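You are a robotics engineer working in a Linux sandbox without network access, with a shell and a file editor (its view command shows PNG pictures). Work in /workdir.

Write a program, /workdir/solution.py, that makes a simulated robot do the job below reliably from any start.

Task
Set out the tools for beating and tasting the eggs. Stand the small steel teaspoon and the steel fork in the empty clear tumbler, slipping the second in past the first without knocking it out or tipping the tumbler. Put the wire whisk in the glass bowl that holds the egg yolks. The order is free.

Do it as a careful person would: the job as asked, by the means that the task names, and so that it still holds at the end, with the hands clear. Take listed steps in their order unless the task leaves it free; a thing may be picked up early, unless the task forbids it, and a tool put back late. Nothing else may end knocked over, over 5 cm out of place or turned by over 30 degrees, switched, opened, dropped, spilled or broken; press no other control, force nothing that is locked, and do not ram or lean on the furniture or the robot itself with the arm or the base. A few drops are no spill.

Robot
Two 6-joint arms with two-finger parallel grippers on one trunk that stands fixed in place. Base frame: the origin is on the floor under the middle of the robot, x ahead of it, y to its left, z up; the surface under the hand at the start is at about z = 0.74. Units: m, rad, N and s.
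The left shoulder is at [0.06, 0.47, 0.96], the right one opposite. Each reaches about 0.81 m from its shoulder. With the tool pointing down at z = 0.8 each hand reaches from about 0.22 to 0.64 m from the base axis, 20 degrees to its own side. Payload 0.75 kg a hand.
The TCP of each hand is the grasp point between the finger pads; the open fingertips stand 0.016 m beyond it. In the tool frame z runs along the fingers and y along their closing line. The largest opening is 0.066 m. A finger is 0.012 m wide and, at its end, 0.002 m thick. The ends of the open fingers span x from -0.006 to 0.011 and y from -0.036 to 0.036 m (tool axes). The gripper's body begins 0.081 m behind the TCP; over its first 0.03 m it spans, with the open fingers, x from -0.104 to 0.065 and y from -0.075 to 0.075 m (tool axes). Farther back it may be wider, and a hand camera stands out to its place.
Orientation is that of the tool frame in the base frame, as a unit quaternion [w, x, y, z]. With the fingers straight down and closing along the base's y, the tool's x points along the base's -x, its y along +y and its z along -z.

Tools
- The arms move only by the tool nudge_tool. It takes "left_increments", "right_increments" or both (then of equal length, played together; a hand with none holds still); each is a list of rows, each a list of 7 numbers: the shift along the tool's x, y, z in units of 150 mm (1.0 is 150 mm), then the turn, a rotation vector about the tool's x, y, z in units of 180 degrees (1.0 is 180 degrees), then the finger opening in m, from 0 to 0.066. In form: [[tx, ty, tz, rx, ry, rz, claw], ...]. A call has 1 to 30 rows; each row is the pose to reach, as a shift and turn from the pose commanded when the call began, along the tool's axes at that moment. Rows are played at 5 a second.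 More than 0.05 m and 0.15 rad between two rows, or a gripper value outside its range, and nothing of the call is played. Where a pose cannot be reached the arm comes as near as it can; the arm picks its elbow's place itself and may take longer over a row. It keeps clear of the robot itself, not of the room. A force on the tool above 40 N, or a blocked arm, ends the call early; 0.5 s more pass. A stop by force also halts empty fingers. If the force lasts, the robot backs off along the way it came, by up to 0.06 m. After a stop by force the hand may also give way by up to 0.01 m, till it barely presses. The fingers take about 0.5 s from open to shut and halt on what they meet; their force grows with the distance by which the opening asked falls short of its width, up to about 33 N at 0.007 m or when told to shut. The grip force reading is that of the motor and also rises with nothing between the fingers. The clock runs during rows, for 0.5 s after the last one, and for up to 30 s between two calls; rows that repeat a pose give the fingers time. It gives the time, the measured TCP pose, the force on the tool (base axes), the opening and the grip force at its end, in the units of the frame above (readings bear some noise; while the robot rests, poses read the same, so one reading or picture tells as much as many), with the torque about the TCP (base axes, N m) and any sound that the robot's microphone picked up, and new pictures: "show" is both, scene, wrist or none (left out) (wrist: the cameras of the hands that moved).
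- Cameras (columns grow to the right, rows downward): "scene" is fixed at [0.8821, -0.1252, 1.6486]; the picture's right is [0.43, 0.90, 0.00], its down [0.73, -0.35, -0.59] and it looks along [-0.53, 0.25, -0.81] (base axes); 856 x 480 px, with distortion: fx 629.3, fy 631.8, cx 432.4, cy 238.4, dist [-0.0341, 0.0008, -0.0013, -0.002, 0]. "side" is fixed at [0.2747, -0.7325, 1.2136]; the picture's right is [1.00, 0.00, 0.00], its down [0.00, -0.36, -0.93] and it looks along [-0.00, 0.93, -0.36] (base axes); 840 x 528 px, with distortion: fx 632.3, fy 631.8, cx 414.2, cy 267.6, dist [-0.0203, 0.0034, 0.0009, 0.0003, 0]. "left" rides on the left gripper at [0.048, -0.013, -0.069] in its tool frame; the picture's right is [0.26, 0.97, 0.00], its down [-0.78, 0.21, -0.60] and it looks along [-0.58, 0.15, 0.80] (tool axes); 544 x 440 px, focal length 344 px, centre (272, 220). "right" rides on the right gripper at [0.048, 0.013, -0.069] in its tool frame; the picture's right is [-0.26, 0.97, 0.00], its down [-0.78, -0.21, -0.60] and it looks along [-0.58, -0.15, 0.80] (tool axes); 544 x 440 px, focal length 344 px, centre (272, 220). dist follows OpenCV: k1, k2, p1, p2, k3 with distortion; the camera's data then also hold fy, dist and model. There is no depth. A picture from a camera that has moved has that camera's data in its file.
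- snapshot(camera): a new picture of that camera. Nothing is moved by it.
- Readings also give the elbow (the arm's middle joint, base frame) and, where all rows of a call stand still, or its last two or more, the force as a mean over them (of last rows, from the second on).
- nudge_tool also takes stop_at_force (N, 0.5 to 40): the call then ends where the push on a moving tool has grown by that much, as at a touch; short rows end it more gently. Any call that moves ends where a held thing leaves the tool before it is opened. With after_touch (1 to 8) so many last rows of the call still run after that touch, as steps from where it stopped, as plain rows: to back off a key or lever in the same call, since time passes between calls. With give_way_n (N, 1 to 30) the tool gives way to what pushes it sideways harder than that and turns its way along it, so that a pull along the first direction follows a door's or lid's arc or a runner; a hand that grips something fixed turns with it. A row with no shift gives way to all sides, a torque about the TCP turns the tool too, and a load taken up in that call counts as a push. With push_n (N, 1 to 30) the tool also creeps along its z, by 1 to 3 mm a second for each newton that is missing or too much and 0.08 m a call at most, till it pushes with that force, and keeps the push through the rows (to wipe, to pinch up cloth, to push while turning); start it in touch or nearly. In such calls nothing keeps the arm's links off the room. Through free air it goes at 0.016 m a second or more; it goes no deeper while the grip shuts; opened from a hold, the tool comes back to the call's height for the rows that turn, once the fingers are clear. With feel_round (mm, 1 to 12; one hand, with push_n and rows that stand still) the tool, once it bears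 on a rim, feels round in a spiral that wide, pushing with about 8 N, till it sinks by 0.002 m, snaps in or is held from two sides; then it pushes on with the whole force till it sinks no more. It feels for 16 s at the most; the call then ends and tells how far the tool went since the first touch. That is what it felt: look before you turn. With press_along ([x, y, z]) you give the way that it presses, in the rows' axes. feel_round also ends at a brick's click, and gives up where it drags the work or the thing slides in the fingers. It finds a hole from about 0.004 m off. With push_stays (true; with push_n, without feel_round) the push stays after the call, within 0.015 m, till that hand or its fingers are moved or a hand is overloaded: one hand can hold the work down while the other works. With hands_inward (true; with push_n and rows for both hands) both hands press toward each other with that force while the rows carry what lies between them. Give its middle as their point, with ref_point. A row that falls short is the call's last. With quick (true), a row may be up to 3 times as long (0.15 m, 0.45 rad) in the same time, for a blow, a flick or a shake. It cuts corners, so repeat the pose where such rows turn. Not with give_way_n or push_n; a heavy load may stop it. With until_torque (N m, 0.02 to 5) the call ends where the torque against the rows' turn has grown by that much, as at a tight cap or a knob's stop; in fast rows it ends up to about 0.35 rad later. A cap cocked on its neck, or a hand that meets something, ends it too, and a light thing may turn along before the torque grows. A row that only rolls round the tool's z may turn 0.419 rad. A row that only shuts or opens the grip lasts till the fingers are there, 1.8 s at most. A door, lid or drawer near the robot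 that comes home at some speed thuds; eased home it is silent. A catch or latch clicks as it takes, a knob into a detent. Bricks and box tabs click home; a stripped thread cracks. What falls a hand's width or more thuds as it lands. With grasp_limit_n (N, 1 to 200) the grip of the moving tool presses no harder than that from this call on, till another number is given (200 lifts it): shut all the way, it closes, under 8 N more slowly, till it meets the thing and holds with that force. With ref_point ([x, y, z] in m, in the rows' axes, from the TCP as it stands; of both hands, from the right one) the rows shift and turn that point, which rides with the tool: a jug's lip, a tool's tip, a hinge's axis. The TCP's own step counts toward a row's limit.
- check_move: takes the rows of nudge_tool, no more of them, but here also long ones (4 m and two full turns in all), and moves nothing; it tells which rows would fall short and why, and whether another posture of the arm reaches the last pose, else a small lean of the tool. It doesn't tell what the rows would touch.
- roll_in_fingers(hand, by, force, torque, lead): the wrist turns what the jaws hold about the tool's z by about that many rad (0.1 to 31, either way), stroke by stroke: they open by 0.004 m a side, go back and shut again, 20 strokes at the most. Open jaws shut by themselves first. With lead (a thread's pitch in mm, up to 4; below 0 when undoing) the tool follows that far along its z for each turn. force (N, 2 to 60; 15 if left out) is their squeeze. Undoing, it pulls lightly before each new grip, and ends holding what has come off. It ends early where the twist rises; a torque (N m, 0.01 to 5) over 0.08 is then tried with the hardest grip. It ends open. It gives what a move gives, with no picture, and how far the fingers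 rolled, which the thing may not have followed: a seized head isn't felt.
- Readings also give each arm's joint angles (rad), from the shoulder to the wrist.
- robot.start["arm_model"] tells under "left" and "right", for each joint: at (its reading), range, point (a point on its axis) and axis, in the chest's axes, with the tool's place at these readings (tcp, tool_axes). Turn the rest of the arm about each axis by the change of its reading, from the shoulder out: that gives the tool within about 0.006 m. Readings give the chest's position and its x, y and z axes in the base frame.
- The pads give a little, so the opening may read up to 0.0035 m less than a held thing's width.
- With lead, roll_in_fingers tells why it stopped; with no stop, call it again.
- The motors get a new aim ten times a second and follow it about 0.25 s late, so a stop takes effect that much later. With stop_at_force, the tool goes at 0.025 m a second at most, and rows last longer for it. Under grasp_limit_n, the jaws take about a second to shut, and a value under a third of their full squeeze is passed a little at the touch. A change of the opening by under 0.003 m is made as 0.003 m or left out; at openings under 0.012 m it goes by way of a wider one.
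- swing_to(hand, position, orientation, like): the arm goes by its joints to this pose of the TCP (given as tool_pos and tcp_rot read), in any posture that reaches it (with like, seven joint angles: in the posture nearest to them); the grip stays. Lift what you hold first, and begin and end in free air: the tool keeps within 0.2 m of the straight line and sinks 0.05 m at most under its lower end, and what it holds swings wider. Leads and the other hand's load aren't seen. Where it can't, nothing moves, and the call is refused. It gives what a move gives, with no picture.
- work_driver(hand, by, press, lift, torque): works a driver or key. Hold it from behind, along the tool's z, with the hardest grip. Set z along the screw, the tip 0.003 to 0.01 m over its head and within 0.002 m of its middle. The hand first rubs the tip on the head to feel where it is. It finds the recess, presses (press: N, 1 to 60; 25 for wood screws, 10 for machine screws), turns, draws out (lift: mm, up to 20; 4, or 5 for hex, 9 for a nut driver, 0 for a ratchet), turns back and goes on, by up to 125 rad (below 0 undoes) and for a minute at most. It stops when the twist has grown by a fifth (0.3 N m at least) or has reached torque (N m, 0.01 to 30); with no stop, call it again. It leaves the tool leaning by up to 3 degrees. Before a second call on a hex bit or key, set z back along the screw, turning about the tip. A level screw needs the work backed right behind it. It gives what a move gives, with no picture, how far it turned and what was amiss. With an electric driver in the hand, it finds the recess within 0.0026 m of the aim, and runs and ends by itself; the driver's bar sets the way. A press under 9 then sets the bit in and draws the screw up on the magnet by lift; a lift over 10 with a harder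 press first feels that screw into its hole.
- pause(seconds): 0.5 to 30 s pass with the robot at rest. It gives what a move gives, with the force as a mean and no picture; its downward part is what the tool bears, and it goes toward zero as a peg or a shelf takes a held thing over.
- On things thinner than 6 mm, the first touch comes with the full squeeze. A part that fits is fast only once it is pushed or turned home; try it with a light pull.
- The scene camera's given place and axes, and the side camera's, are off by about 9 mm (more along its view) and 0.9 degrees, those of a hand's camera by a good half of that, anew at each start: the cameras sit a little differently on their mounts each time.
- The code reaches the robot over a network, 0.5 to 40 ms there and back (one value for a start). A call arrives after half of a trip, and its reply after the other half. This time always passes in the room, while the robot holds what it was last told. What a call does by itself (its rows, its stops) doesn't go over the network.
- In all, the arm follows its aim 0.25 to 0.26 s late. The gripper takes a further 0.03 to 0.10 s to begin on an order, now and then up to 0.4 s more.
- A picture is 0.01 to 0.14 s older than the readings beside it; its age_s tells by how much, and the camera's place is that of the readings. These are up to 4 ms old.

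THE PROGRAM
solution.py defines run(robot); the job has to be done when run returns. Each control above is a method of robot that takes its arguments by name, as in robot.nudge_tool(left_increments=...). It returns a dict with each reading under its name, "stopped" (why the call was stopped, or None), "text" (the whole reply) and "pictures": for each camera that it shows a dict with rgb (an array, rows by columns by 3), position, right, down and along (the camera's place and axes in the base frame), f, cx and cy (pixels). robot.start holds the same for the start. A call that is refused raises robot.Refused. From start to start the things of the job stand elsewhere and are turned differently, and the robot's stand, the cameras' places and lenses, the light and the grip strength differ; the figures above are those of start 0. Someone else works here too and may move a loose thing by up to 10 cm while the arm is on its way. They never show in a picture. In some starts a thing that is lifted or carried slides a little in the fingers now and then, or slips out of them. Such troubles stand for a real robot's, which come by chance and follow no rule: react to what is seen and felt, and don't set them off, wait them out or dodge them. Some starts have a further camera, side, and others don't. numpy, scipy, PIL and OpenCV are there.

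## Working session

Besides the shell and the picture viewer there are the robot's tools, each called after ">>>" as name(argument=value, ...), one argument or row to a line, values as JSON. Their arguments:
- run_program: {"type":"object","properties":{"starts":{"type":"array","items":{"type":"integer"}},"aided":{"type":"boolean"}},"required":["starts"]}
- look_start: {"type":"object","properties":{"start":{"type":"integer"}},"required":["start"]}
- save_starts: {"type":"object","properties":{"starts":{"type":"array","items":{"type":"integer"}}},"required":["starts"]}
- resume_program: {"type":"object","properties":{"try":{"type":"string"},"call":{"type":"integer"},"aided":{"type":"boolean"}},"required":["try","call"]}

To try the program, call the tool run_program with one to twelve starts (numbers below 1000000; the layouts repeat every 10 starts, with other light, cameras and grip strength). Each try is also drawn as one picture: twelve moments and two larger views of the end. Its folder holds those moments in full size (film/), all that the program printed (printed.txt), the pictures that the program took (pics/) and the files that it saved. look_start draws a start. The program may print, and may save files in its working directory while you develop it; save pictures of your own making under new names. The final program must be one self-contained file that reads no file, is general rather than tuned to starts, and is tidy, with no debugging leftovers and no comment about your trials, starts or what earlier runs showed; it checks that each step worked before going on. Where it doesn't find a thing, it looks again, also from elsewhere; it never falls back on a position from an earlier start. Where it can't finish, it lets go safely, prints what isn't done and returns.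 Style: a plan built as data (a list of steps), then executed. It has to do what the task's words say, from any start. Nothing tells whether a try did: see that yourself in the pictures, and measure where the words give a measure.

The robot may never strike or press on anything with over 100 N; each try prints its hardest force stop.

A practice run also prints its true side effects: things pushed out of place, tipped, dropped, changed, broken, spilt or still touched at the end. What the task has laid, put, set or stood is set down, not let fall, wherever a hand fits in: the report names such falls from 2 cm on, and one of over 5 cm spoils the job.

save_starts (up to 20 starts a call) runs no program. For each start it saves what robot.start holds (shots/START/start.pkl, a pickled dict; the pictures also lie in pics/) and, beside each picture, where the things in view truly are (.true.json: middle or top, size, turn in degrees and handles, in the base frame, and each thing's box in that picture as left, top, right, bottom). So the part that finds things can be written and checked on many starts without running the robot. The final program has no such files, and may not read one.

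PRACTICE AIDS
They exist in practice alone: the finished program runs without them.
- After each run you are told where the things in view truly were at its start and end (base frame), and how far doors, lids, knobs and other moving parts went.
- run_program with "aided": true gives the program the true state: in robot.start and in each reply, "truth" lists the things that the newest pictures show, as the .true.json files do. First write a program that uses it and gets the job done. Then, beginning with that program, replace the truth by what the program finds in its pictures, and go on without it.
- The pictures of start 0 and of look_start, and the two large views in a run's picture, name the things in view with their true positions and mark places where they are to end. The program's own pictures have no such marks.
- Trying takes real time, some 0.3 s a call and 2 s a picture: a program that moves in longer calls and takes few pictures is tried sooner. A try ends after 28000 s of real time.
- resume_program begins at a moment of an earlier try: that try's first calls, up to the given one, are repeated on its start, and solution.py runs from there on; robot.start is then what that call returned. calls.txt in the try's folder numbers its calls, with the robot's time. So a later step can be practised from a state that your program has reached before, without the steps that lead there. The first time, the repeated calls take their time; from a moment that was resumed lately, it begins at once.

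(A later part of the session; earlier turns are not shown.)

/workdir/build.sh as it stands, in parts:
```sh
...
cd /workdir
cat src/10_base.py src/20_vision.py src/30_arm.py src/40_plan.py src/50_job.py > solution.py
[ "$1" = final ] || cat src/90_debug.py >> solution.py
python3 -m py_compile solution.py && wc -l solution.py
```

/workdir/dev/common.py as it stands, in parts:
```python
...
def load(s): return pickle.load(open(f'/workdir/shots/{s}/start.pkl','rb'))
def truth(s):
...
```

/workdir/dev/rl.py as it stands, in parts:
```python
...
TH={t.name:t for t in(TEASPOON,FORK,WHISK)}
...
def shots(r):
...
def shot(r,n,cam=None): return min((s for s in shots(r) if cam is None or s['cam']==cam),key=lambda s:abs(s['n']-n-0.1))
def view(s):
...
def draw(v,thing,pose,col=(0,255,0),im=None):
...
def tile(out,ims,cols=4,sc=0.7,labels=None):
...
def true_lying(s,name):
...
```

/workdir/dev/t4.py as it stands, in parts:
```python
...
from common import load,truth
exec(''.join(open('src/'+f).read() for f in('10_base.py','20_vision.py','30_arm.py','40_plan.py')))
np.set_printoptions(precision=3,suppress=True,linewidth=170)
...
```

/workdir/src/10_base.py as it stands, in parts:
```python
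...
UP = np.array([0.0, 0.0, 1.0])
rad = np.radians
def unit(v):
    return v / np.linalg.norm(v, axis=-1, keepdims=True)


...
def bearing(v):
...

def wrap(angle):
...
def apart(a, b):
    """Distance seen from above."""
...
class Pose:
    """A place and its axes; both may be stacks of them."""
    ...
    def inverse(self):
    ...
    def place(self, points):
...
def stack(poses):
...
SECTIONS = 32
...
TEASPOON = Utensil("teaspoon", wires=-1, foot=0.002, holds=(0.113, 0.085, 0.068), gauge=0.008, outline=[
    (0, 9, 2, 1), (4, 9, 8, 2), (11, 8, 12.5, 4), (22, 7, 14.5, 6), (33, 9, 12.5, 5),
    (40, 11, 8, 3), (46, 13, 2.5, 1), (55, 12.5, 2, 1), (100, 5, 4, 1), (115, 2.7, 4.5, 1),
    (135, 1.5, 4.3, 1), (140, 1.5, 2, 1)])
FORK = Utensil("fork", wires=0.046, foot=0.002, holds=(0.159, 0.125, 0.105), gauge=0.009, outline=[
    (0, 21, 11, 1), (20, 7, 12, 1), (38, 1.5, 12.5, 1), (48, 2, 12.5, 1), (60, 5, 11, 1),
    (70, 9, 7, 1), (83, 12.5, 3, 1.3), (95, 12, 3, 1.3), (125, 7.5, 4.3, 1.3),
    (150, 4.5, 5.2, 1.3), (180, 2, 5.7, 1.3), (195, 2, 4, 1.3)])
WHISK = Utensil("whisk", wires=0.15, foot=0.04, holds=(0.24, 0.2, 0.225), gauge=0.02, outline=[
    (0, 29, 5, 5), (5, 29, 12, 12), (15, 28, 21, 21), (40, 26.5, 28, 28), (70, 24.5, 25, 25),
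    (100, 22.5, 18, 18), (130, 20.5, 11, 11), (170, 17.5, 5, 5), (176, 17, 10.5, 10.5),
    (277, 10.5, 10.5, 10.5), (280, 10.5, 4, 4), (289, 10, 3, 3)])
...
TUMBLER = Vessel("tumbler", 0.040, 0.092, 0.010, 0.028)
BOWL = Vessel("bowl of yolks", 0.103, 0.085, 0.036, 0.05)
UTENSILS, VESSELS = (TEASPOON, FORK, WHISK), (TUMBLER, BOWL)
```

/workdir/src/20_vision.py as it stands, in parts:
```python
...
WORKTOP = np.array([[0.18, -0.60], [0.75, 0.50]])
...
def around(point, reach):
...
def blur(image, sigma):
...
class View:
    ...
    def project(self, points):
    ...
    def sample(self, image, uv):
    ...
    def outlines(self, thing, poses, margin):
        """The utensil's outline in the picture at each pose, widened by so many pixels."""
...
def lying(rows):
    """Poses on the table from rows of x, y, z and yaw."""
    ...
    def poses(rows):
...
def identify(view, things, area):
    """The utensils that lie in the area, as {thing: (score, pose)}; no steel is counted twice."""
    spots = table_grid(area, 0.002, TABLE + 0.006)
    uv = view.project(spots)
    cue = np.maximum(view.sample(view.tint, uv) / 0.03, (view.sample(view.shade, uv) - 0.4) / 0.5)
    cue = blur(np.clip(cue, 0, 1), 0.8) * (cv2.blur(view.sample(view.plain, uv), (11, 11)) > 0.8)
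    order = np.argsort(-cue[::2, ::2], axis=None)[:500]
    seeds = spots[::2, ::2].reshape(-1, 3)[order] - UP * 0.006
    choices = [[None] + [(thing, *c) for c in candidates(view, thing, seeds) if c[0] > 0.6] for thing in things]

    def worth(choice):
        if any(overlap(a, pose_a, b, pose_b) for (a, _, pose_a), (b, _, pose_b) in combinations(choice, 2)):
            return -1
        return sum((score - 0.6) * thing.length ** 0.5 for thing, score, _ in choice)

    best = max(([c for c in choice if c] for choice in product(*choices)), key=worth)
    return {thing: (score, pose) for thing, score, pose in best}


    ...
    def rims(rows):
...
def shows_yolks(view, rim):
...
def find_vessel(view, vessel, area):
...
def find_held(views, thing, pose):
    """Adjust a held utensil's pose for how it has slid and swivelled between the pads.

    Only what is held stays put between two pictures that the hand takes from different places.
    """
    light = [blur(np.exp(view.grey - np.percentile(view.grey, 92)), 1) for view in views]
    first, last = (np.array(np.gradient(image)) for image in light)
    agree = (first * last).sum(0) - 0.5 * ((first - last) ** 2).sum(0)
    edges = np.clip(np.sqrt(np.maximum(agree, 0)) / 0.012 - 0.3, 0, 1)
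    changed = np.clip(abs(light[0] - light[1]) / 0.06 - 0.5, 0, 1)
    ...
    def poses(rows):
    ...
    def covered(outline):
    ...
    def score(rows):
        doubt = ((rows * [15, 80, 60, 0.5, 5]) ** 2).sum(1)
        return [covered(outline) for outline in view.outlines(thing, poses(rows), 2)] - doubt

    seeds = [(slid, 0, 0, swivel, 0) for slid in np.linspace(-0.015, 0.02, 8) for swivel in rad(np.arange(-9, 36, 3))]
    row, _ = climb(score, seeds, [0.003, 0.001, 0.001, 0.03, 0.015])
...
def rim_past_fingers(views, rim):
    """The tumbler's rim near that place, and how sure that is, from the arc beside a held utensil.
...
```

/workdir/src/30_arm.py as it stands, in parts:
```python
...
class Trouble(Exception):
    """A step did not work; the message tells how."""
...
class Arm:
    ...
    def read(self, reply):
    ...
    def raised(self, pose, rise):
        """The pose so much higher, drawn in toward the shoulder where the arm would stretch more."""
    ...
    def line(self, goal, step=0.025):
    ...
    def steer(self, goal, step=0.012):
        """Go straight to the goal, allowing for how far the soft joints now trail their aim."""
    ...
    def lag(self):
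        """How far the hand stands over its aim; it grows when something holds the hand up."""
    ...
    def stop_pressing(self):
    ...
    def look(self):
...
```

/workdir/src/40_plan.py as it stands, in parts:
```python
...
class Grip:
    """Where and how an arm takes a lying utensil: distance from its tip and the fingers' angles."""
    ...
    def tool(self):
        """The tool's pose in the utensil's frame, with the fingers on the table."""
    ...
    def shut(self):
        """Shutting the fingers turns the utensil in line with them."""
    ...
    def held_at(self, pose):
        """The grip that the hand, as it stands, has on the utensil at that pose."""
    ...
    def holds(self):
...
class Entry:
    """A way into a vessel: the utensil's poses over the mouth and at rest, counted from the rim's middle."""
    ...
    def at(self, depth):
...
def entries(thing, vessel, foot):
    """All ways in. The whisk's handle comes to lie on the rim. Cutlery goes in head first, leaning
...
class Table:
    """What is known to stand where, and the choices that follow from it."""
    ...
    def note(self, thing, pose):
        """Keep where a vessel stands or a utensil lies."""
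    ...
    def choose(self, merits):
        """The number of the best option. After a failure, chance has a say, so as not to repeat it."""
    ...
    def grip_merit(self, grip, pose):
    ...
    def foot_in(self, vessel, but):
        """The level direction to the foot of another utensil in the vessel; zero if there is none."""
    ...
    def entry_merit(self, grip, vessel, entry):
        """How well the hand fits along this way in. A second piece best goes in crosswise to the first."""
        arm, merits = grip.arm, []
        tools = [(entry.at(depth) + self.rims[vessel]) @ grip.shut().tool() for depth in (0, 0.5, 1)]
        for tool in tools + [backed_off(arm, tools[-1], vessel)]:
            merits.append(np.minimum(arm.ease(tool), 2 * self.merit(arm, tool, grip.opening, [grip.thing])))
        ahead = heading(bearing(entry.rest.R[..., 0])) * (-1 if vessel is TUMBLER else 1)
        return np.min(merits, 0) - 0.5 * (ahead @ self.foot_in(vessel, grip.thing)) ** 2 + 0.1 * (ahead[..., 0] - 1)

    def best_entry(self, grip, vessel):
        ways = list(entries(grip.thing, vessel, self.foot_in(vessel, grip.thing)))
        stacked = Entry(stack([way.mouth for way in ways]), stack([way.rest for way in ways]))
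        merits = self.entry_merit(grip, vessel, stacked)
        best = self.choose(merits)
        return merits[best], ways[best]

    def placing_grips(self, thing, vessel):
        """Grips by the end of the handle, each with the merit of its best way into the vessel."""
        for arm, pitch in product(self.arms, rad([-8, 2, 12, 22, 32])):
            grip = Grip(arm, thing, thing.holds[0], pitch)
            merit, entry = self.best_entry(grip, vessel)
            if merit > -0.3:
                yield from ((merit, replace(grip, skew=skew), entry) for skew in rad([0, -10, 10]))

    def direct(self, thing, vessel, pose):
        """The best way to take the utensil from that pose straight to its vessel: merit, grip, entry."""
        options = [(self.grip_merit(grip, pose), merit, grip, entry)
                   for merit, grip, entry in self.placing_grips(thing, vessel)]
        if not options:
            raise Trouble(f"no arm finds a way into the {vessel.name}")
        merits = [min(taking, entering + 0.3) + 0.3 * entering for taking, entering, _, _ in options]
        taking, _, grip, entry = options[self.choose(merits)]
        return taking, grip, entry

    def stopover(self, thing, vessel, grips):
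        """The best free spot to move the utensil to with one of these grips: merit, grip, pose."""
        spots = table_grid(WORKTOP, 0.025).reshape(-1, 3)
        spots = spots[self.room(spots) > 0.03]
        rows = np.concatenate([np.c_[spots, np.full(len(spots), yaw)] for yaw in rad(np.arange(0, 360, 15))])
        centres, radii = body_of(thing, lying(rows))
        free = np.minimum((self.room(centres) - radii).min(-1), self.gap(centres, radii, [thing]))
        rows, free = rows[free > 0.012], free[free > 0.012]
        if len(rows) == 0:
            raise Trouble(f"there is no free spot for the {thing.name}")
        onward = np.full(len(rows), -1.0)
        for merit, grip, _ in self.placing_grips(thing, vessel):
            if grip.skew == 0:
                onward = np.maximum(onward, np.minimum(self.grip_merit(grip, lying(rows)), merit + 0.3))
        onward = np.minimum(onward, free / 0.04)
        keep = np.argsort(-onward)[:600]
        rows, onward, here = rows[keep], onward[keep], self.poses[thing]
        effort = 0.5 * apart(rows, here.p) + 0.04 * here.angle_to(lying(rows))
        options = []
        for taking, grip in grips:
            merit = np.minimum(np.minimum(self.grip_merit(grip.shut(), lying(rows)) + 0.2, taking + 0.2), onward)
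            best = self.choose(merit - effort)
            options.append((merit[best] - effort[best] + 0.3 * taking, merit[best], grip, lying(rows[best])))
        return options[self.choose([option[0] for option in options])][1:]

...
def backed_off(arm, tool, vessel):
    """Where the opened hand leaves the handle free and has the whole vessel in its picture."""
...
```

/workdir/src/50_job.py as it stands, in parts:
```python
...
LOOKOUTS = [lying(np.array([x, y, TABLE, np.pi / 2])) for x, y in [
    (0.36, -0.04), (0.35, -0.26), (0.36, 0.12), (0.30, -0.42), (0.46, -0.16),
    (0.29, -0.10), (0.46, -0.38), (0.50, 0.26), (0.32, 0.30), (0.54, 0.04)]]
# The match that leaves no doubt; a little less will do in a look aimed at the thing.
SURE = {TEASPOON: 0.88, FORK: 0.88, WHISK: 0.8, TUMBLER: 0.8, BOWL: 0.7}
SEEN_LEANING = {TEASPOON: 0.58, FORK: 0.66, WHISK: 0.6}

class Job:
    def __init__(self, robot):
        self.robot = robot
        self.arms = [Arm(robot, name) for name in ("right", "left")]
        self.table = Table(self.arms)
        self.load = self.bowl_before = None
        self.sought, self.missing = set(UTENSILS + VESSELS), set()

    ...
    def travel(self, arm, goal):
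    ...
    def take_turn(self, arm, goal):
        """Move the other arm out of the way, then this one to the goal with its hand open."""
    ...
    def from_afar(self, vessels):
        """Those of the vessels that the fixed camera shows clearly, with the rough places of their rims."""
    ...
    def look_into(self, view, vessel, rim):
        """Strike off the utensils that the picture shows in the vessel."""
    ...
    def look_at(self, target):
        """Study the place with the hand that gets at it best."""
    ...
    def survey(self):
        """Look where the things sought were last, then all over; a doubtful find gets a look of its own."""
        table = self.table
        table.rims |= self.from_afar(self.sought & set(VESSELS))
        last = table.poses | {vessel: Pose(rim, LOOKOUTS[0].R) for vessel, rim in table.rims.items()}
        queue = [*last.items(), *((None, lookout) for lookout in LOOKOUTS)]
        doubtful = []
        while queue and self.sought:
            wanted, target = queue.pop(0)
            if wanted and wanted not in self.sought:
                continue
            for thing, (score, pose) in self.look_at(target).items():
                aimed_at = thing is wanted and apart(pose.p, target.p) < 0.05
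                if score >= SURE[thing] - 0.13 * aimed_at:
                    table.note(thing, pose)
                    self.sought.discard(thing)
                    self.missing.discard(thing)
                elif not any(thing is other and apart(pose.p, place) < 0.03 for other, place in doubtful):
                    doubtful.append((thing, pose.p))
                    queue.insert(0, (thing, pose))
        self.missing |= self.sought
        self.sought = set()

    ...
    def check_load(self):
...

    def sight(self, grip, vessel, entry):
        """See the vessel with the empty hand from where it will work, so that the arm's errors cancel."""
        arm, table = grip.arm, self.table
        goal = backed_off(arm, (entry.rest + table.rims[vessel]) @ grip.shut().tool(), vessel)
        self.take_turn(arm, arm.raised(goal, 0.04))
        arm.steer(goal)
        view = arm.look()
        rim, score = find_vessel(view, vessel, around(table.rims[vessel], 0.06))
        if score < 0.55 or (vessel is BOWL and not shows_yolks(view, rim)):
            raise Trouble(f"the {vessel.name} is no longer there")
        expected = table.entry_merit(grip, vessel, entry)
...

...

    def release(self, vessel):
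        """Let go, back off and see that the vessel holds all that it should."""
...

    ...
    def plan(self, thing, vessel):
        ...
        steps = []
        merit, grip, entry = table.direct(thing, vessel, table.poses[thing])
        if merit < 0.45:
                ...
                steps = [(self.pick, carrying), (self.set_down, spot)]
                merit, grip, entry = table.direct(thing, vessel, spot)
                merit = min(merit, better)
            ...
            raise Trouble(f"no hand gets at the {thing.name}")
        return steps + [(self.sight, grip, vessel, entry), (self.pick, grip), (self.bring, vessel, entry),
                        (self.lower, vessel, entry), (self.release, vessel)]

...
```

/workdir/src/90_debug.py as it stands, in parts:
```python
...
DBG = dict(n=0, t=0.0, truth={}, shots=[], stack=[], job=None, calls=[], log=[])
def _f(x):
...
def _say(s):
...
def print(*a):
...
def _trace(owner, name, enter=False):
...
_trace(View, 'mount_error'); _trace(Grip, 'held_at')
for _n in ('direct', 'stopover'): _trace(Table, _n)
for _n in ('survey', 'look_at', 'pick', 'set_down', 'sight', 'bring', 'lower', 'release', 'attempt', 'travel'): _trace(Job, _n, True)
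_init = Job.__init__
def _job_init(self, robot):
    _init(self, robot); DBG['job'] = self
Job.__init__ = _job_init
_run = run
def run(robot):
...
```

View /workdir/pics/m1.png

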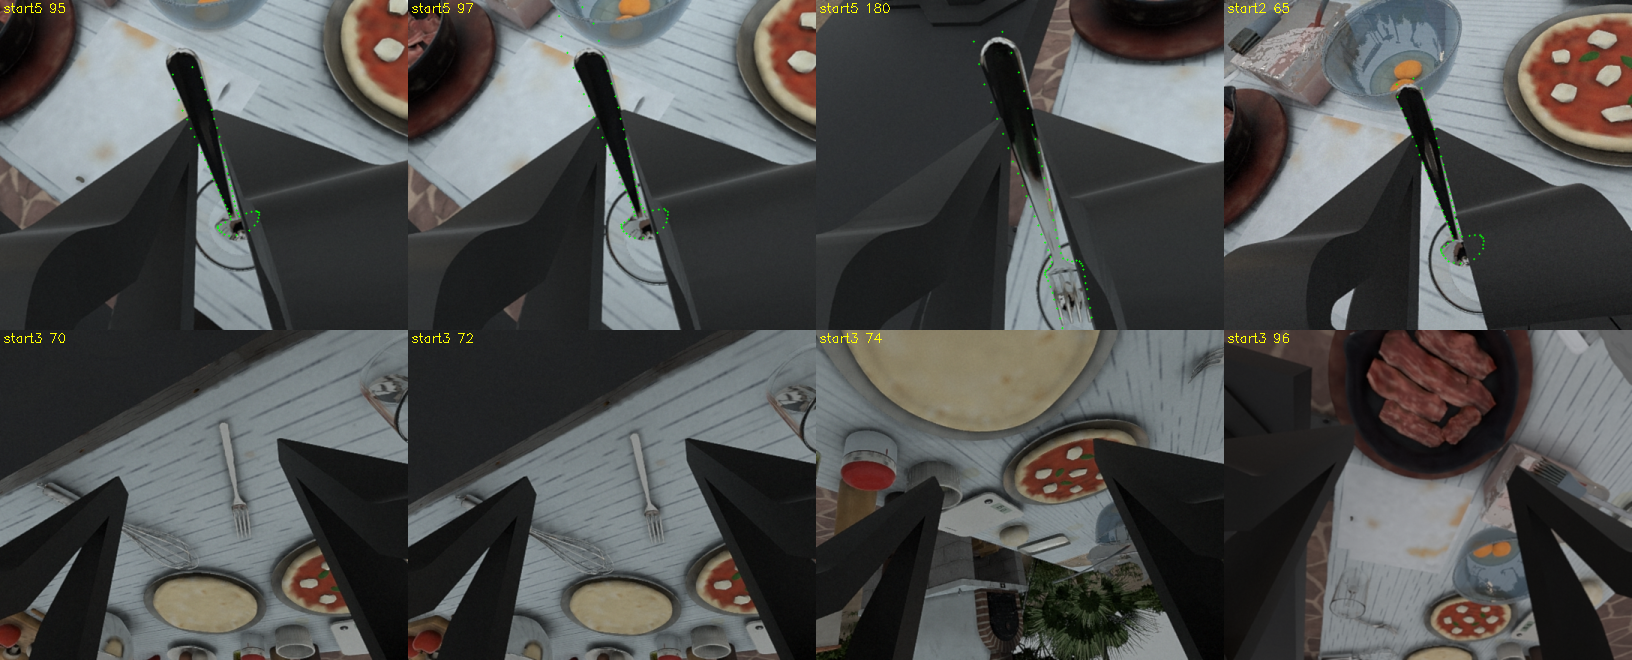

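```bash
cd /workdir; cat > dev/w2.py <<'E'
exec(open('/workdir/dev/rl.py').read())
ims=[];lab=[]
for a in sys.argv[1:]:
  r,*ns=a.split(',')
  for n in ns:
    s=shot(r,int(n));v=view(s)
    f=identify(v,UTENSILS,WORKTOP)
    print(n,{k.name:(round(sc,2),p.p,round(np.degrees(bearing(p.R[:,0])))) for k,(sc,p) in f.items()},{k:(t['centre'],t['yaw']) for k,t in s['truth'].items() if k in TH})
    for k,(sc,p) in f.items(): draw(v,k,p)
    ims+= [v.bgr,cv2.cvtColor(np.uint8(np.clip(128+v.tint*2000,0,255)),cv2.COLOR_GRAY2BGR),cv2.cvtColor(np.uint8(v.plain*128+v.bare*127),cv2.COLOR_GRAY2BGR)];lab+=[n]*3
tile('m1',ims,cols=3,sc=0.8,labels=lab)
E
python3 dev/w2.py 017_start3,70,72
```

```text
70 {'fork': (np.float64(0.68), array([ 0.342, -0.057,  0.734]), 167)} {'teaspoon': ([0.289, 0.145, 0.807], -88.0), 'fork': ([0.352, -0.078, 0.751], -15.0), 'whisk': ([0.345, -0.273, 0.767], 30.0)}
72 {} {'teaspoon': ([0.289, 0.145, 0.807], -88.0), 'fork': ([0.352, -0.078, 0.751], -15.0), 'whisk': ([0.345, -0.273, 0.767], 30.0)}
```

View /workdir/pics/m1.png

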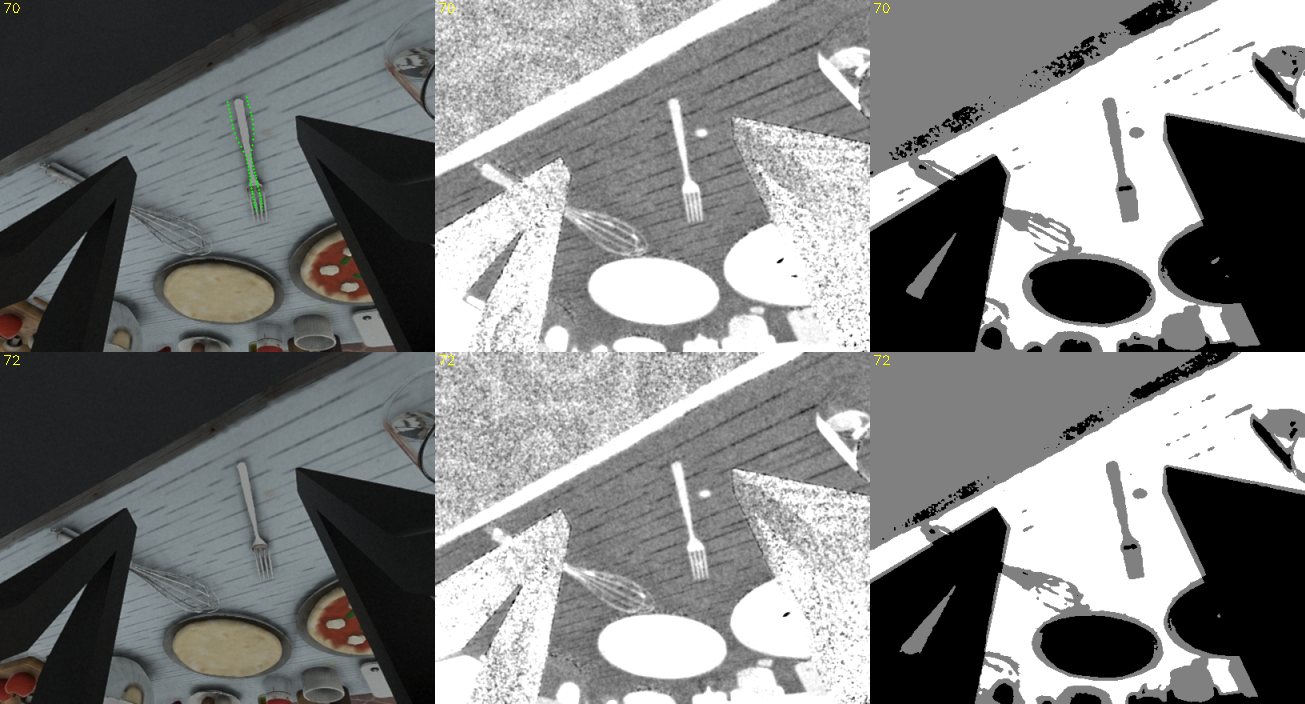

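```bash
cd /workdir; cat > dev/e1.py <<'E'
exec(open('/workdir/dev/rl.py').read())
from multiprocessing import Pool
# identify on all open-hand pictures of these runs against the truth
def one(s):
    v=view(s);out=[]
    lie={k:t for k,t in s['truth'].items() if k in TH and t['centre'][2]<0.775}
    if not lie: return out
    f=identify(v,[TH[k] for k in lie],WORKTOP)
    for k,t in lie.items():
        th=TH[k];P=true_lying(s,k);vis=v.sample(v.clear,v.project(P.place(th.spine[:SECTIONS]))).mean()
        d=np.linalg.norm(P.p-v.eye)
        if th in f:
            sc,p=f[th];ok=apart(p.p,P.p)<0.045 and abs(wrap(bearing(p.R[:,0])-rad(t['yaw'])))<0.25
        else: sc,ok=0,None
        out.append((s['run'],s['n'],k,vis,d,sc,ok))
    return out
if __name__=='__main__':
    S=[s for r in sys.argv[1:] for s in shots(r) if s['p'] is not None and s['w']>0.06 and s['stack'][-1:] in(['look_at'],['pick'])]
    R=sum(Pool(2).map(one,S),[])
    for k in TH:
        V=[r for r in R if r[2]==k and r[3]>0.9 and r[4]<0.42]
        print(k,len(V),'found',sum(r[6]==True for r in V),'scores',np.percentile([r[5] for r in V],[0,10,25,50]).round(2))
        print('  missed',[(r[0][-6:],r[1],round(r[3],2)) for r in V if r[6]!=True])
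        print('  false',[(r[0][-6:],r[1],round(r[3],2),round(r[5],2)) for r in R if r[2]==k and r[6]==False])
E
export OMP_NUM_THREADS=1; time python3 dev/e1.py 017_start2 017_start5 017_start3 | sed 's/np.float[0-9]*//g'
python3 - <<'E'
s=open('/workdir/src/20_vision.py').read()
s=s.replace("""    cue = blur(np.clip(cue, 0, 1), 0.8) * (cv2.blur(view.sample(view.plain, uv), (11, 11)) > 0.8)
""","""    cue = blur(np.clip(cue, 0, 1), 0.8) * (cv2.blur(view.sample(view.plain, uv), (11, 11)) > 0.8)
    cue *= np.minimum(cv2.blur(view.sample(view.bare, uv), (21, 21)), 0.3)
""")
open('/workdir/src/20_vision.py','w').write(s)
E
python3 dev/e1.py 017_start2 017_start5 017_start3| sed 's/np.float[0-9]*//g'
```

```text
teaspoon 20 found 18 scores [0.   0.76 0.86 0.88]
  missed [('start3', 15, (1.0)), ('start3', 17, (1.0))]
  false []
fork 23 found 19 scores [0.   0.67 0.87 0.93]
  missed [('start5', 8, (1.0)), ('start3', 15, (1.0)), ('start3', 70, (1.0)), ('start3', 72, (1.0))]
  false [('start2', 48, (0.34), (0.68)), ('start2', 50, (0.22), (0.63)), ('start2', 103, (0.47), (0.74)), ('start2', 105, (0.25), (0.72)), ('start5', 20, (0.0), (0.68)), ('start5', 22, (0.0), (0.71)), ('start5', 76, (0.0), (0.7)), ('start3', 15, (1.0), (0.66)), ('start3', 70, (1.0), (0.68))]
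whisk 17 found 17 scores [0.75 0.76 0.8  0.83]
  missed []
  false [('start2', 48, (0.0), (0.61)), ('start2', 50, (0.0), (0.62)), ('start2', 105, (0.0), (0.61)), ('start5', 11, (0.31), (0.62)), ('start5', 22, (0.0), (0.65)), ('start5', 76, (0.0), (0.61)), ('start5', 197, (0.0), (0.7)), ('start3', 15, (0.64), (0.66)), ('start3', 76, (0.38), (0.69)), ('start3', 89, (0.44), (0.61)), ('start3', 142, (0.0), (0.61))]
teaspoon 20 found 20 scores [0.61 0.85 0.86 0.9 ]
  missed []
  false []
fork 23 found 23 scores [0.84 0.9  0.93 0.96]
  missed []
  false [('start2', 48, (0.34), (0.68)), ('start2', 50, (0.22), (0.66)), ('start2', 103, (0.47), (0.74)), ('start2', 105, (0.25), (0.65)), ('start5', 20, (0.0), (0.68)), ('start5', 22, (0.0), (0.7)), ('start5', 76, (0.0), (0.69)), ('start3', 96, (1.0), (0.76))]
whisk 17 found 17 scores [0.74 0.76 0.8  0.83]
  missed []
  false [('start2', 48, (0.0), (0.61)), ('start5', 22, (0.0), (0.62)), ('start5', 197, (0.0), (0.71)), ('start3', 96, (1.0), (0.62))]
real	1m0.235s
user	1m58.225s
sys	0m0.767s
```

```bash
cd /workdir; cat dev/t4.py; python3 - <<'E'
import re
def sub(f,a,b):
    s=open('/workdir/src/'+f).read(); assert s.count(a)==1,(f,a,s.count(a)); open('/workdir/src/'+f,'w').write(s.replace(a,b))
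sub('10_base.py',"return v / np.linalg.norm(v, axis=-1, keepdims=True)","return v / np.maximum(np.linalg.norm(v, axis=-1, keepdims=True), 1e-9)")
sub('20_vision.py',"""        doubt = ((rows * [15, 80, 60, 0.5, 5]) ** 2).sum(1)
        return [covered(outline) for outline in view.outlines(thing, poses(rows), 2)] - doubt

    seeds = [(slid, 0, 0, swivel, 0) for slid in np.linspace(-0.015, 0.02, 8) for swivel in rad(np.arange(-9, 36, 3))]""",
"""        doubt = ((rows * [15, 80, 60, 0.5, 5]) ** 2).sum(1) + (200 * np.minimum(rows[:, 0], 0)) ** 2
        return [covered(outline) for outline in view.outlines(thing, poses(rows), 3)] - doubt

    seeds = [(slid, 0, 0, swivel, 0) for slid in np.linspace(0, 0.02, 5) for swivel in rad(np.arange(-9, 36, 3))]""")
sub('20_vision.py','''"""Adjust a held utensil's pose for how it has slid and swivelled between the pads.''','''"""Adjust a held utensil's pose for how it has swivelled, and slid out, between the pads.''')
sub('40_plan.py',"rad([-8, 2, 12, 22, 32])","rad([2, 12, 22, 32])")
sub('40_plan.py',"""            merit, entry = self.best_entry(grip, vessel)
            if merit > -0.3:
                yield from ((merit, replace(grip, skew=skew), entry) for skew in rad([0, -10, 10]))""",
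"""            merit, _ = self.best_entry(grip, vessel)
            if merit > -0.3:
                yield from ((merit, replace(grip, skew=skew)) for skew in rad([0, -10, 10]))""")
sub('40_plan.py','''        """The best way to take the utensil from that pose straight to its vessel: merit, grip, entry."""
        options = [(self.grip_merit(grip, pose), merit, grip, entry)
                   for merit, grip, entry in self.placing_grips(thing, vessel)]
        if not options:
            raise Trouble(f"no arm finds a way into the {vessel.name}")
        merits = [min(taking, entering + 0.3) + 0.3 * entering for taking, entering, _, _ in options]
        taking, _, grip, entry = options[self.choose(merits)]
        return taking, grip, entry
''','''        """The best grip for taking the utensil from that pose straight to its vessel, after its merit."""
        options = [(min(self.grip_merit(grip, pose), merit + 0.2), merit, grip)
                   for merit, grip in self.placing_grips(thing, vessel)]
        if not options:
            raise Trouble(f"no arm finds a way into the {vessel.name}")
        merit, _, grip = options[self.choose([both + 0.5 * entering for both, entering, _ in options])]
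        return merit, grip
''')
sub('40_plan.py',"""        for merit, grip, _ in self.placing_grips(thing, vessel):""","""        for merit, grip in self.placing_grips(thing, vessel):""")
sub('40_plan.py',"lying(rows)), merit + 0.3))","lying(rows)), merit + 0.2))")
sub('40_plan.py',"- 0.5 * (ahead @ self.foot_in(vessel, grip.thing)) ** 2","- (ahead @ self.foot_in(vessel, grip.thing)) ** 2")
E
```

```text
import sys,time,pickle,types;sys.path.insert(0,'dev')
from common import load,truth
exec(''.join(open('src/'+f).read() for f in('10_base.py','20_vision.py','30_arm.py','40_plan.py')))
np.set_printoptions(precision=3,suppress=True,linewidth=170)
G=lambda g:f"{g.arm.name} s={g.along} a={np.degrees(g.pitch):.0f} r={np.degrees(g.roll):.0f} k={np.degrees(g.skew):.0f}"
for s in range(10):
    st=load(s);th=truth(s);rb=types.SimpleNamespace(start=st);T=Table([Arm(rb,'left'),Arm(rb,'right')])
    T.note_bare_parts(View(st['pictures']['scene']))
    T.rims={TUMBLER:np.r_[th['tumbler']['centre'][:2],0.832],BOWL:np.r_[th['glass bowl']['centre'][:2],0.825]}
    for U in(TEASPOON,FORK,WHISK): T.poses[U]=lying(np.r_[th[U.name]['centre'][:2],0.74,rad(th[U.name]['yaw'])])
    for U,V in((TEASPOON,TUMBLER),(FORK,TUMBLER),(WHISK,BOWL)):
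        t0=time.time();m,g,e=T.direct(U,V,T.poses[U]);line=f'{s} {U.name[:5]:5s} direct {m:.2f} '
        if m<0.45:
            m2,g2,sp=T.stopover(U,V,T.carrying_grips(U));T.poses[U]=sp
            line+=f'-> relay {m2:.2f} {G(g2)} to {sp.p[:2]} {np.degrees(bearing(sp.R[:,0])):.0f} ';m,g,e=T.direct(U,V,T.poses[U]);line+=f'direct {m:.2f} '
        az=bearing(e.rest.R[:,0])+(np.pi if V is TUMBLER else 0)
        print(line,G(g),f'az {np.degrees(wrap(az)):.0f} off {(e.rest.p*e.rest.R[:,1]).sum():.3f} em {T.entry_merit(g,V,e):.2f} {time.time()-t0:.1f}s')
        if V is TUMBLER:
            T.placed[U]=V;R=turn(2,az+np.pi)@turn(1,rad(57));T.poses[U]=Pose(T.rims[V]-UP*0.08-heading(az)*0.022-R@U.point(0.0),R)
```

```bash
cd /workdir; cat > dev/sub.py <<'E'
def sub(f,a,b):
    s=open('/workdir/src/'+f).read(); assert s.count(a)==1,(f,a,s.count(a)); open('/workdir/src/'+f,'w').write(s.replace(a,b))
E
sed -i -e 's/m,g,e=T.direct(U,V,T.poses\[U\])/m,g=T.direct(U,V,T.poses[U]);e=T.best_entry(g,V)[1]/g' dev/t4.py
python3 - <<'E'
exec(open('/workdir/dev/sub.py').read())
sub('40_plan.py','''        ways = list(entries(grip.thing, vessel, self.foot_in(vessel, grip.thing)))
        stacked = Entry(stack([way.mouth for way in ways]), stack([way.rest for way in ways]))
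        merits = self.entry_merit(grip, vessel, stacked)
''','''        """The best way in, after its merit. A first piece should leave a crosswise way for the second."""
        foot = self.foot_in(vessel, grip.thing)
        ways = list(entries(grip.thing, vessel, foot))
        stacked = Entry(stack([way.mouth for way in ways]), stack([way.rest for way in ways]))
        merits = self.entry_merit(grip, vessel, stacked)
        if vessel is TUMBLER and not foot.any():
            second = np.max([self.entry_merit(Grip(arm, FORK, FORK.holds[0], rad(12)), vessel, stacked)
                             for arm in self.arms], 0)
            crosswise = np.maximum(np.roll(second, len(ways) // 4), np.roll(second, -len(ways) // 4))
            merits += 0.5 * (np.maximum(crosswise, 0) - 1)
''')
E
python3 dev/t4.py
```

```text
0 teasp direct 1.00  right s=0.113 a=12 r=0 k=0 az 20 off 0.000 em 0.99 0.1s
0 fork  direct 0.86  right s=0.159 a=2 r=0 k=0 az 100 off -0.006 em 0.85 0.1s
0 whisk direct -2.23 -> relay 1.00 right s=0.2 a=0 r=0 k=0 to [ 0.355 -0.15 ] -75 direct 1.00  left s=0.24 a=12 r=0 k=0 az 0 off 0.000 em 1.00 1.4s
1 teasp direct 1.00  right s=0.113 a=12 r=0 k=0 az 10 off 0.000 em 1.00 0.1s
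1 fork  direct 0.95  right s=0.159 a=2 r=0 k=0 az 100 off -0.006 em 0.88 0.1s
1 whisk direct -3.78 -> relay 0.94 right s=0.2 a=12 r=0 k=0 to [ 0.33 -0.2 ] -75 direct 0.94  left s=0.24 a=22 r=0 k=0 az 0 off 0.000 em 1.00 1.5s
2 teasp direct 0.12 -> relay 0.97 right s=0.068 a=0 r=0 k=12 to [ 0.43 -0.1 ] 105 direct 1.00  right s=0.113 a=12 r=0 k=0 az 30 off 0.000 em 0.99 2.1s
2 fork  direct 0.95  right s=0.159 a=12 r=0 k=0 az 120 off -0.006 em 0.85 0.1s
2 whisk direct -2.43 -> relay 0.89 right s=0.2 a=12 r=0 k=0 to [ 0.355 -0.225] -75 direct 0.89  left s=0.24 a=32 r=0 k=0 az 0 off 0.000 em 1.00 1.1s
3 teasp direct 0.64  right s=0.113 a=2 r=0 k=0 az 100 off 0.000 em 0.85 0.1s
3 fork  direct 0.60  right s=0.159 a=2 r=0 k=0 az 50 off 0.005 em 0.40 0.1s
3 whisk direct -6.96 -> relay 1.00 right s=0.2 a=-12 r=0 k=0 to [ 0.355 -0.15 ] -75 direct 1.00  left s=0.24 a=12 r=0 k=0 az 0 off 0.000 em 1.00 1.4s
4 teasp direct -0.90 -> relay 0.73 left s=0.068 a=0 r=0 k=0 to [0.28  0.025] -105 direct 0.89  left s=0.113 a=32 r=0 k=0 az -10 off 0.000 em 1.00 2.1s
4 fork  direct 0.14 -> relay 1.00 right s=0.105 a=12 r=0 k=0 to [ 0.38  -0.175] 15 direct 1.00  right s=0.159 a=12 r=0 k=0 az 80 off -0.006 em 0.92 1.7s
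4 whisk direct -3.27 -> relay 0.94 right s=0.2 a=-12 r=0 k=0 to [ 0.33 -0.2 ] -75 direct 0.94  left s=0.24 a=22 r=0 k=0 az 0 off 0.000 em 1.00 1.2s
5 teasp direct 0.89  right s=0.113 a=32 r=0 k=0 az 20 off 0.000 em 0.99 0.1s
5 fork  direct 0.95  right s=0.159 a=2 r=0 k=0 az 110 off -0.006 em 0.87 0.1s
5 whisk direct -2.86 -> relay 0.94 right s=0.2 a=0 r=0 k=0 to [ 0.355 -0.175] -60 direct 0.94  left s=0.24 a=22 r=0 k=0 az 0 off 0.000 em 1.00 1.1s
6 teasp direct -0.10 -> relay 0.95 right s=0.085 a=0 r=-12 k=0 to [ 0.355 -0.05 ] 165 direct 0.95  right s=0.113 a=2 r=0 k=0 az 80 off 0.000 em 0.88 1.7s
6 fork  direct 0.95  right s=0.159 a=2 r=0 k=0 az 10 off 0.006 em 0.88 0.1s
6 whisk direct -2.86 -> relay 0.94 right s=0.2 a=0 r=0 k=0 to [ 0.405 -0.125] -30 direct 0.94  left s=0.24 a=22 r=0 k=0 az 0 off 0.000 em 1.00 0.9s
7 teasp direct 0.89  left s=0.113 a=32 r=0 k=0 az 10 off 0.000 em 1.00 0.1s
7 fork  direct 0.95  right s=0.159 a=2 r=0 k=0 az 100 off -0.006 em 0.88 0.1s
7 whisk direct -2.86 -> relay 0.87 right s=0.2 a=0 r=0 k=0 to [ 0.38  -0.225] -60 direct 0.87  left s=0.24 a=32 r=0 k=0 az 0 off 0.000 em 1.00 1.3s
8 teasp direct -0.05 -> relay 0.99 right s=0.068 a=12 r=-12 k=0 to [ 0.355 -0.225] 120 direct 1.00  right s=0.113 a=12 r=0 k=0 az 20 off 0.000 em 0.99 2.3s
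8 fork  direct 1.00  right s=0.159 a=12 r=0 k=0 az 100 off -0.006 em 0.85 0.1s
8 whisk direct -13.15 -> relay 0.94 right s=0.2 a=12 r=0 k=0 to [ 0.405 -0.175] -60 direct 0.94  left s=0.24 a=22 r=0 k=0 az 0 off 0.000 em 1.00 1.3s
9 teasp direct 0.07 -> relay 1.00 right s=0.068 a=12 r=0 k=0 to [ 0.355 -0.05 ] 120 direct 1.00  right s=0.113 a=12 r=0 k=0 az 20 off 0.000 em 0.99 2.2s
9 fork  direct -0.04 -> relay 1.00 right s=0.105 a=0 r=0 k=0 to [ 0.43  -0.175] -75 direct 1.00  right s=0.159 a=12 r=0 k=0 az 100 off -0.006 em 0.85 1.9s
9 whisk direct -2.44 -> relay 0.98 right s=0.2 a=12 r=0 k=0 to [ 0.38 -0.15] -60 direct 0.98  left s=0.24 a=12 r=0 k=0 az 0 off 0.000 em 1.00 1.2s
```

```bash
cd /workdir; python3 - <<'E'
exec(open('/workdir/dev/sub.py').read())
sub('40_plan.py',"(min(self.grip_merit(grip, pose), merit + 0.2), merit, grip)","(min(self.grip_merit(grip, pose), merit), merit, grip)")
sub('40_plan.py',"lying(rows)), merit + 0.2))","lying(rows)), merit))")
sub('40_plan.py',"- (ahead @ self.foot_in(vessel, grip.thing)) ** 2","- 1.5 * (ahead @ self.foot_in(vessel, grip.thing)) ** 2")
sub('40_plan.py',"[both + 0.5 * entering for both, entering, _ in options]","[both + 0.3 * taking for both, taking, _ in options]")
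sub('40_plan.py','''        options = [(min(self.grip_merit(grip, pose), merit), merit, grip)
                   for merit, grip in self.placing_grips(thing, vessel)]
        if not options:
            raise Trouble(f"no arm finds a way into the {vessel.name}")
        merit, _, grip = options[self.choose([both + 0.3 * taking for both, taking, _ in options])]
        return merit, grip
''','''        options = [(self.grip_merit(grip, pose), entering, grip) for entering, grip in self.placing_grips(thing, vessel)]
        if not options:
            raise Trouble(f"no arm finds a way into the {vessel.name}")
        *merits, grip = options[self.choose([min(merits) + 0.3 * sum(merits) for *merits, _ in options])]
        return min(merits), grip
''')

sub('50_job.py',"self.load = self.bowl_before = None","self.load = self.entry = self.bowl_before = None")
sub('50_job.py','''# The match that leaves no doubt; a little less will do in a look aimed at the thing.
SURE = {TEASPOON: 0.88, FORK: 0.88, WHISK: 0.8, TUMBLER: 0.8, BOWL: 0.7}
''','''# The match that leaves no doubt, and the one that will do in a look aimed at the thing.
SURE = {TEASPOON: 0.88, FORK: 0.88, WHISK: 0.8, TUMBLER: 0.85, BOWL: 0.7}
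LIKELY = {TEASPOON: 0.76, FORK: 0.78, WHISK: 0.72, TUMBLER: 0.8, BOWL: 0.57}
''')
sub('50_job.py','''        """Look where the things sought were last, then all over; a doubtful find gets a look of its own."""
        table = self.table
        table.rims |= self.from_afar(self.sought & set(VESSELS))
        last = table.poses | {vessel: Pose(rim, LOOKOUTS[0].R) for vessel, rim in table.rims.items()}
        queue = [*last.items(), *((None, lookout) for lookout in LOOKOUTS)]
        doubtful = []
        while queue and self.sought:
            wanted, target = queue.pop(0)
            if wanted and wanted not in self.sought:
                continue
            for thing, (score, pose) in self.look_at(target).items():
                aimed_at = thing is wanted and apart(pose.p, target.p) < 0.05
                if score >= SURE[thing] - 0.13 * aimed_at:
                    table.note(thing, pose)
                    self.sought.discard(thing)
                    self.missing.discard(thing)
                elif not any(thing is other and apart(pose.p, place) < 0.03 for other, place in doubtful):
                    doubtful.append((thing, pose.p))
                    queue.insert(0, (thing, pose))
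''','''        """Look where the things sought were last, then at doubtful finds, then all over."""
        table = self.table
        table.rims |= self.from_afar(self.sought & set(VESSELS))
        last = {vessel: Pose(rim, LOOKOUTS[0].R) for vessel, rim in table.rims.items()} | table.poses
        queue = [(2, *item) for item in last.items()] + [(0, None, lookout) for lookout in LOOKOUTS]
        doubtful = []
        while queue and self.sought:
            _, wanted, target = queue.pop(np.argmax([urgency for urgency, _, _ in queue]))
            if wanted and wanted not in self.sought:
                continue
            for thing, (score, pose) in self.look_at(target).items():
                aimed_at = thing is wanted and apart(pose.p, target.p) < 0.05
                if score >= (LIKELY if aimed_at else SURE)[thing]:
                    table.note(thing, pose)
                    self.sought.discard(thing)
                    self.missing.discard(thing)
                elif not any(thing is other and apart(pose.p, place) < 0.03 for other, place in doubtful):
                    doubtful.append((thing, pose.p))
                    queue.append((score - LIKELY[thing] + 0.03, thing, pose))
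''')
s=open('/workdir/src/50_job.py').read()
a=s.index("    def sight(self");b=s.index("    def release(self")
s=s[:a]+'''    def sight(self, grip, vessel):
        """Settle the way in, seeing the vessel from where the hand will work so that the arm's errors cancel."""
        arm, table = grip.arm, self.table
        for _ in range(3):
            expected, self.entry = table.best_entry(grip, vessel)
            if expected < 0.1:
                break
            goal = backed_off(arm, (self.entry.rest + table.rims[vessel]) @ grip.shut().tool(), vessel)
            self.take_turn(arm, arm.raised(goal, 0.04))
            arm.steer(goal)
            view = arm.look()
            rim, score = find_vessel(view, vessel, around(table.rims[vessel], 0.06))
            if score < LIKELY[vessel] or (vessel is BOWL and not shows_yolks(view, rim)):
                raise Trouble(f"the {vessel.name} is no longer there")
            table.rims[vessel] = rim
            self.look_into(view, vessel, rim)
            if table.entry_merit(grip, vessel, self.entry) > min(expected - 0.2, 0.4):
                if vessel is BOWL:
                    self.bowl_before = self.from_afar([BOWL]).get(BOWL)
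                return
        raise Trouble(f"the way into the {vessel.name} is not as expected")

    def tool_at(self, vessel, depth):
        return (self.entry.at(depth) + self.table.rims[vessel]) @ self.load.tool()

    def check_vessel(self, vessel, views, least):
        """The vessel's rim, made sure of again while the hand holds something over it."""
        rim = self.table.rims[vessel]
        if vessel is TUMBLER:
            rim, score = rim_past_fingers(views, rim)
            moved = score < least
        else:
            now = self.from_afar([BOWL]).get(BOWL)
            moved = now is not None and self.bowl_before is not None and apart(now, self.bowl_before) > 0.025
        if moved:
            raise Trouble(f"the {vessel.name} is no longer there")
        return rim

    def bring(self, vessel):
        """Carry the utensil over the vessel's mouth and line it up as it now sits in the fingers."""
        arm, thing, table = self.load.arm, self.load.thing, self.table
        table.placed[thing], table.poses[thing] = vessel, self.entry.rest + table.rims[vessel]
        self.travel(arm, arm.raised(self.tool_at(vessel, 0), 0.045))
        views = [arm.look()]
        arm.steer(self.tool_at(vessel, 0))
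        views.append(arm.look())
        self.check_load()
        table.rims[vessel] = self.check_vessel(vessel, views, 0.6)
        if vessel is TUMBLER:
            self.load = self.load.held_at(find_held(views, thing, arm.pose @ self.load.tool().inverse()))
        if table.entry_merit(self.load, vessel, self.entry) < -0.5:
            raise Trouble(f"the {thing.name} sits badly in the fingers")
        for _ in range(2):
            if apart(arm.pose.p, self.tool_at(vessel, 0).p) > 0.004:
                arm.steer(self.tool_at(vessel, 0))

    def lower(self, vessel):
        """Ease the utensil down to the vessel's floor; if that fails, draw it straight out again."""
        arm, thing = self.load.arm, self.load.thing
        try:
            before, free_lag = arm.look(), 0.011
            for depth in (0.2, 0.4, 0.6, 0.75, 0.9, 1):
                arm.steer(self.tool_at(vessel, depth), 0.008)
                self.check_load()
                if arm.lag() > free_lag + 0.005:
                    arm.stop_pressing()
                    break
                free_lag = max(arm.lag(), 0.006)
                if depth == 0.4:
                    self.check_vessel(vessel, [before, arm.look()], 0.45)
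            if arm.pose.p[2] > self.tool_at(vessel, 1).p[2] + 0.02:
                raise Trouble(f"something holds the {thing.name} up")
        except Trouble:
            arm.line(arm.aim + UP * (self.tool_at(vessel, 0).p[2] + 0.03 - arm.aim.p[2]), 0.012)
            raise

'''+s[b:]
open('/workdir/src/50_job.py','w').write(s)
sub('50_job.py',"merit, grip, entry = table.direct(thing, vessel, table.poses[thing])","merit, grip = table.direct(thing, vessel, table.poses[thing])")
sub('50_job.py',"merit, grip, entry = table.direct(thing, vessel, spot)","merit, grip = table.direct(thing, vessel, spot)")
sub('50_job.py','''        return steps + [(self.sight, grip, vessel, entry), (self.pick, grip), (self.bring, vessel, entry),
                        (self.lower, vessel, entry), (self.release, vessel)]''','''        return steps + [(self.sight, grip, vessel), (self.pick, grip), (self.bring, vessel),
                        (self.lower, vessel), (self.release, vessel)]''')
sub('90_debug.py',"for _n in ('direct', 'stopover'): _trace(Table, _n)","""for _n in ('direct', 'stopover'): _trace(Table, _n)
_be = Table.best_entry
def _best_entry(self, grip, vessel):
    r = _be(self, grip, vessel)
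    if DBG['stack'][-1:] == ['sight']: _say(f"best_entry -> {_f(r)}")
    return r
Table.best_entry = _best_entry""")
E
python3 dev/t4.py | grep -v whisk | cut -c1-170; ./build.sh
cat > dev/e2.py <<'E'
exec(open('/workdir/dev/rl.py').read())
ims=[];lab=[]
for r in sys.argv[1:]:
    S=[s for s in shots(r) if s['stack'][-1:]==['bring'] and s['load'] and s['load'][1]!='whisk' and s['p'] is not None]
    for a,b in zip(S,S[1:]):
        if b['n']-a['n']>3: continue
        V=[view(a),view(b)];g=Grip(types.SimpleNamespace(pose=V[1].tool),TH[b['load'][1]],*b['load'][2:]);e=V[1].tool@g.tool().inverse()
        P=find_held(V,g.thing,e);h=g.held_at(P);t=b['truth'][g.thing.name]
        print(r,b['n'],g.thing.name,f"slide {1000*(h.along-g.along):.0f} swivel {np.degrees(h.pitch-g.pitch):.1f} true {t['tilt']+np.degrees(np.arcsin(e.R[2,0])):.0f}")
        ims.append(draw(V[1],g.thing,P)[:,150:400]);lab.append(f"{r[-6:]} {b['n']}")
tile('m1',ims,cols=8,sc=0.8,labels=lab)
E
python3 dev/e2.py 017_start2 017_start5 017_start3
```

```text
0 teasp direct 0.96  right s=0.113 a=12 r=0 k=0 az 20 off 0.000 em 0.99 0.1s
0 fork  direct 0.84  right s=0.159 a=2 r=0 k=0 az 100 off -0.006 em 0.84 0.1s
1 teasp direct 0.96  right s=0.113 a=12 r=0 k=0 az 10 off 0.000 em 1.00 0.1s
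1 fork  direct 0.88  right s=0.159 a=2 r=0 k=0 az 100 off -0.006 em 0.88 0.1s
2 teasp direct 0.12 -> relay 0.94 right s=0.068 a=0 r=0 k=12 to [ 0.43 -0.1 ] 105 direct 0.94  right s=0.113 a=22 r=0 k=0 az 10 off 0.000 em 1.00 2.1s
2 fork  direct 0.88  right s=0.159 a=12 r=0 k=0 az 100 off -0.006 em 0.88 0.1s
3 teasp direct 0.64  right s=0.113 a=2 r=0 k=0 az 100 off 0.000 em 0.85 0.1s
3 fork  direct 0.40 -> relay 0.94 right s=0.125 a=12 r=0 k=0 to [ 0.355 -0.075] -45 direct 0.94  left s=0.159 a=22 r=0 k=0 az 10 off 0.006 em 1.00 2.0s
4 teasp direct -0.90 -> relay 0.73 left s=0.068 a=0 r=0 k=0 to [0.28  0.025] -105 direct 0.89  left s=0.113 a=32 r=0 k=0 az -10 off 0.000 em 1.00 1.9s
4 fork  direct 0.14 -> relay 0.92 right s=0.105 a=12 r=0 k=0 to [ 0.355 -0.125] 15 direct 0.92  right s=0.159 a=2 r=0 k=0 az 80 off -0.006 em 0.92 1.6s
5 teasp direct 0.89  right s=0.113 a=32 r=0 k=0 az 20 off 0.000 em 0.99 0.1s
5 fork  direct 0.87  right s=0.159 a=2 r=0 k=0 az 110 off -0.006 em 0.87 0.1s
6 teasp direct -0.10 -> relay 0.92 right s=0.085 a=0 r=-12 k=0 to [ 0.355 -0.025] 150 direct 0.92  right s=0.113 a=12 r=0 k=0 az 10 off 0.000 em 1.00 1.8s
6 fork  direct 0.88  right s=0.159 a=12 r=0 k=0 az 100 off -0.006 em 0.88 0.1s
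7 teasp direct 0.89  left s=0.113 a=32 r=0 k=0 az 10 off 0.000 em 1.00 0.1s
7 fork  direct 0.88  right s=0.159 a=2 r=0 k=0 az 100 off -0.006 em 0.88 0.1s
8 teasp direct -0.05 -> relay 0.96 right s=0.068 a=12 r=-12 k=0 to [ 0.355 -0.225] 120 direct 0.96  right s=0.113 a=12 r=0 k=0 az 20 off 0.000 em 0.99 2.2s
8 fork  direct 0.84  right s=0.159 a=12 r=0 k=0 az 100 off -0.006 em 0.84 0.1s
9 teasp direct 0.07 -> relay 0.96 right s=0.068 a=12 r=0 k=0 to [ 0.355 -0.05 ] 120 direct 0.96  right s=0.113 a=12 r=0 k=0 az 20 off 0.000 em 0.99 2.2s
9 fork  direct -0.04 -> relay 0.93 right s=0.105 a=0 r=0 k=0 to [ 0.355 -0.125] -60 direct 0.93  left s=0.159 a=12 r=0 k=0 az -70 off 0.006 em 0.93 1.9s
1449 solution.py
017_start2 64 teaspoon slide -1 swivel 1.9 true 1
017_start2 119 teaspoon slide -1 swivel 1.1 true 1
017_start2 160 fork slide 0 swivel -2.8 true -1
017_start5 41 teaspoon slide -1 swivel -1.9 true -2
017_start5 95 teaspoon slide -0 swivel -3.0 true -1
017_start5 178 fork slide -1 swivel 5.7 true 4
017_start3 46 teaspoon slide -0 swivel 0.5 true -0
017_start3 124 fork slide -1 swivel 1.5 true -0
017_start3 239 fork slide -1 swivel 0.8 true -1
```

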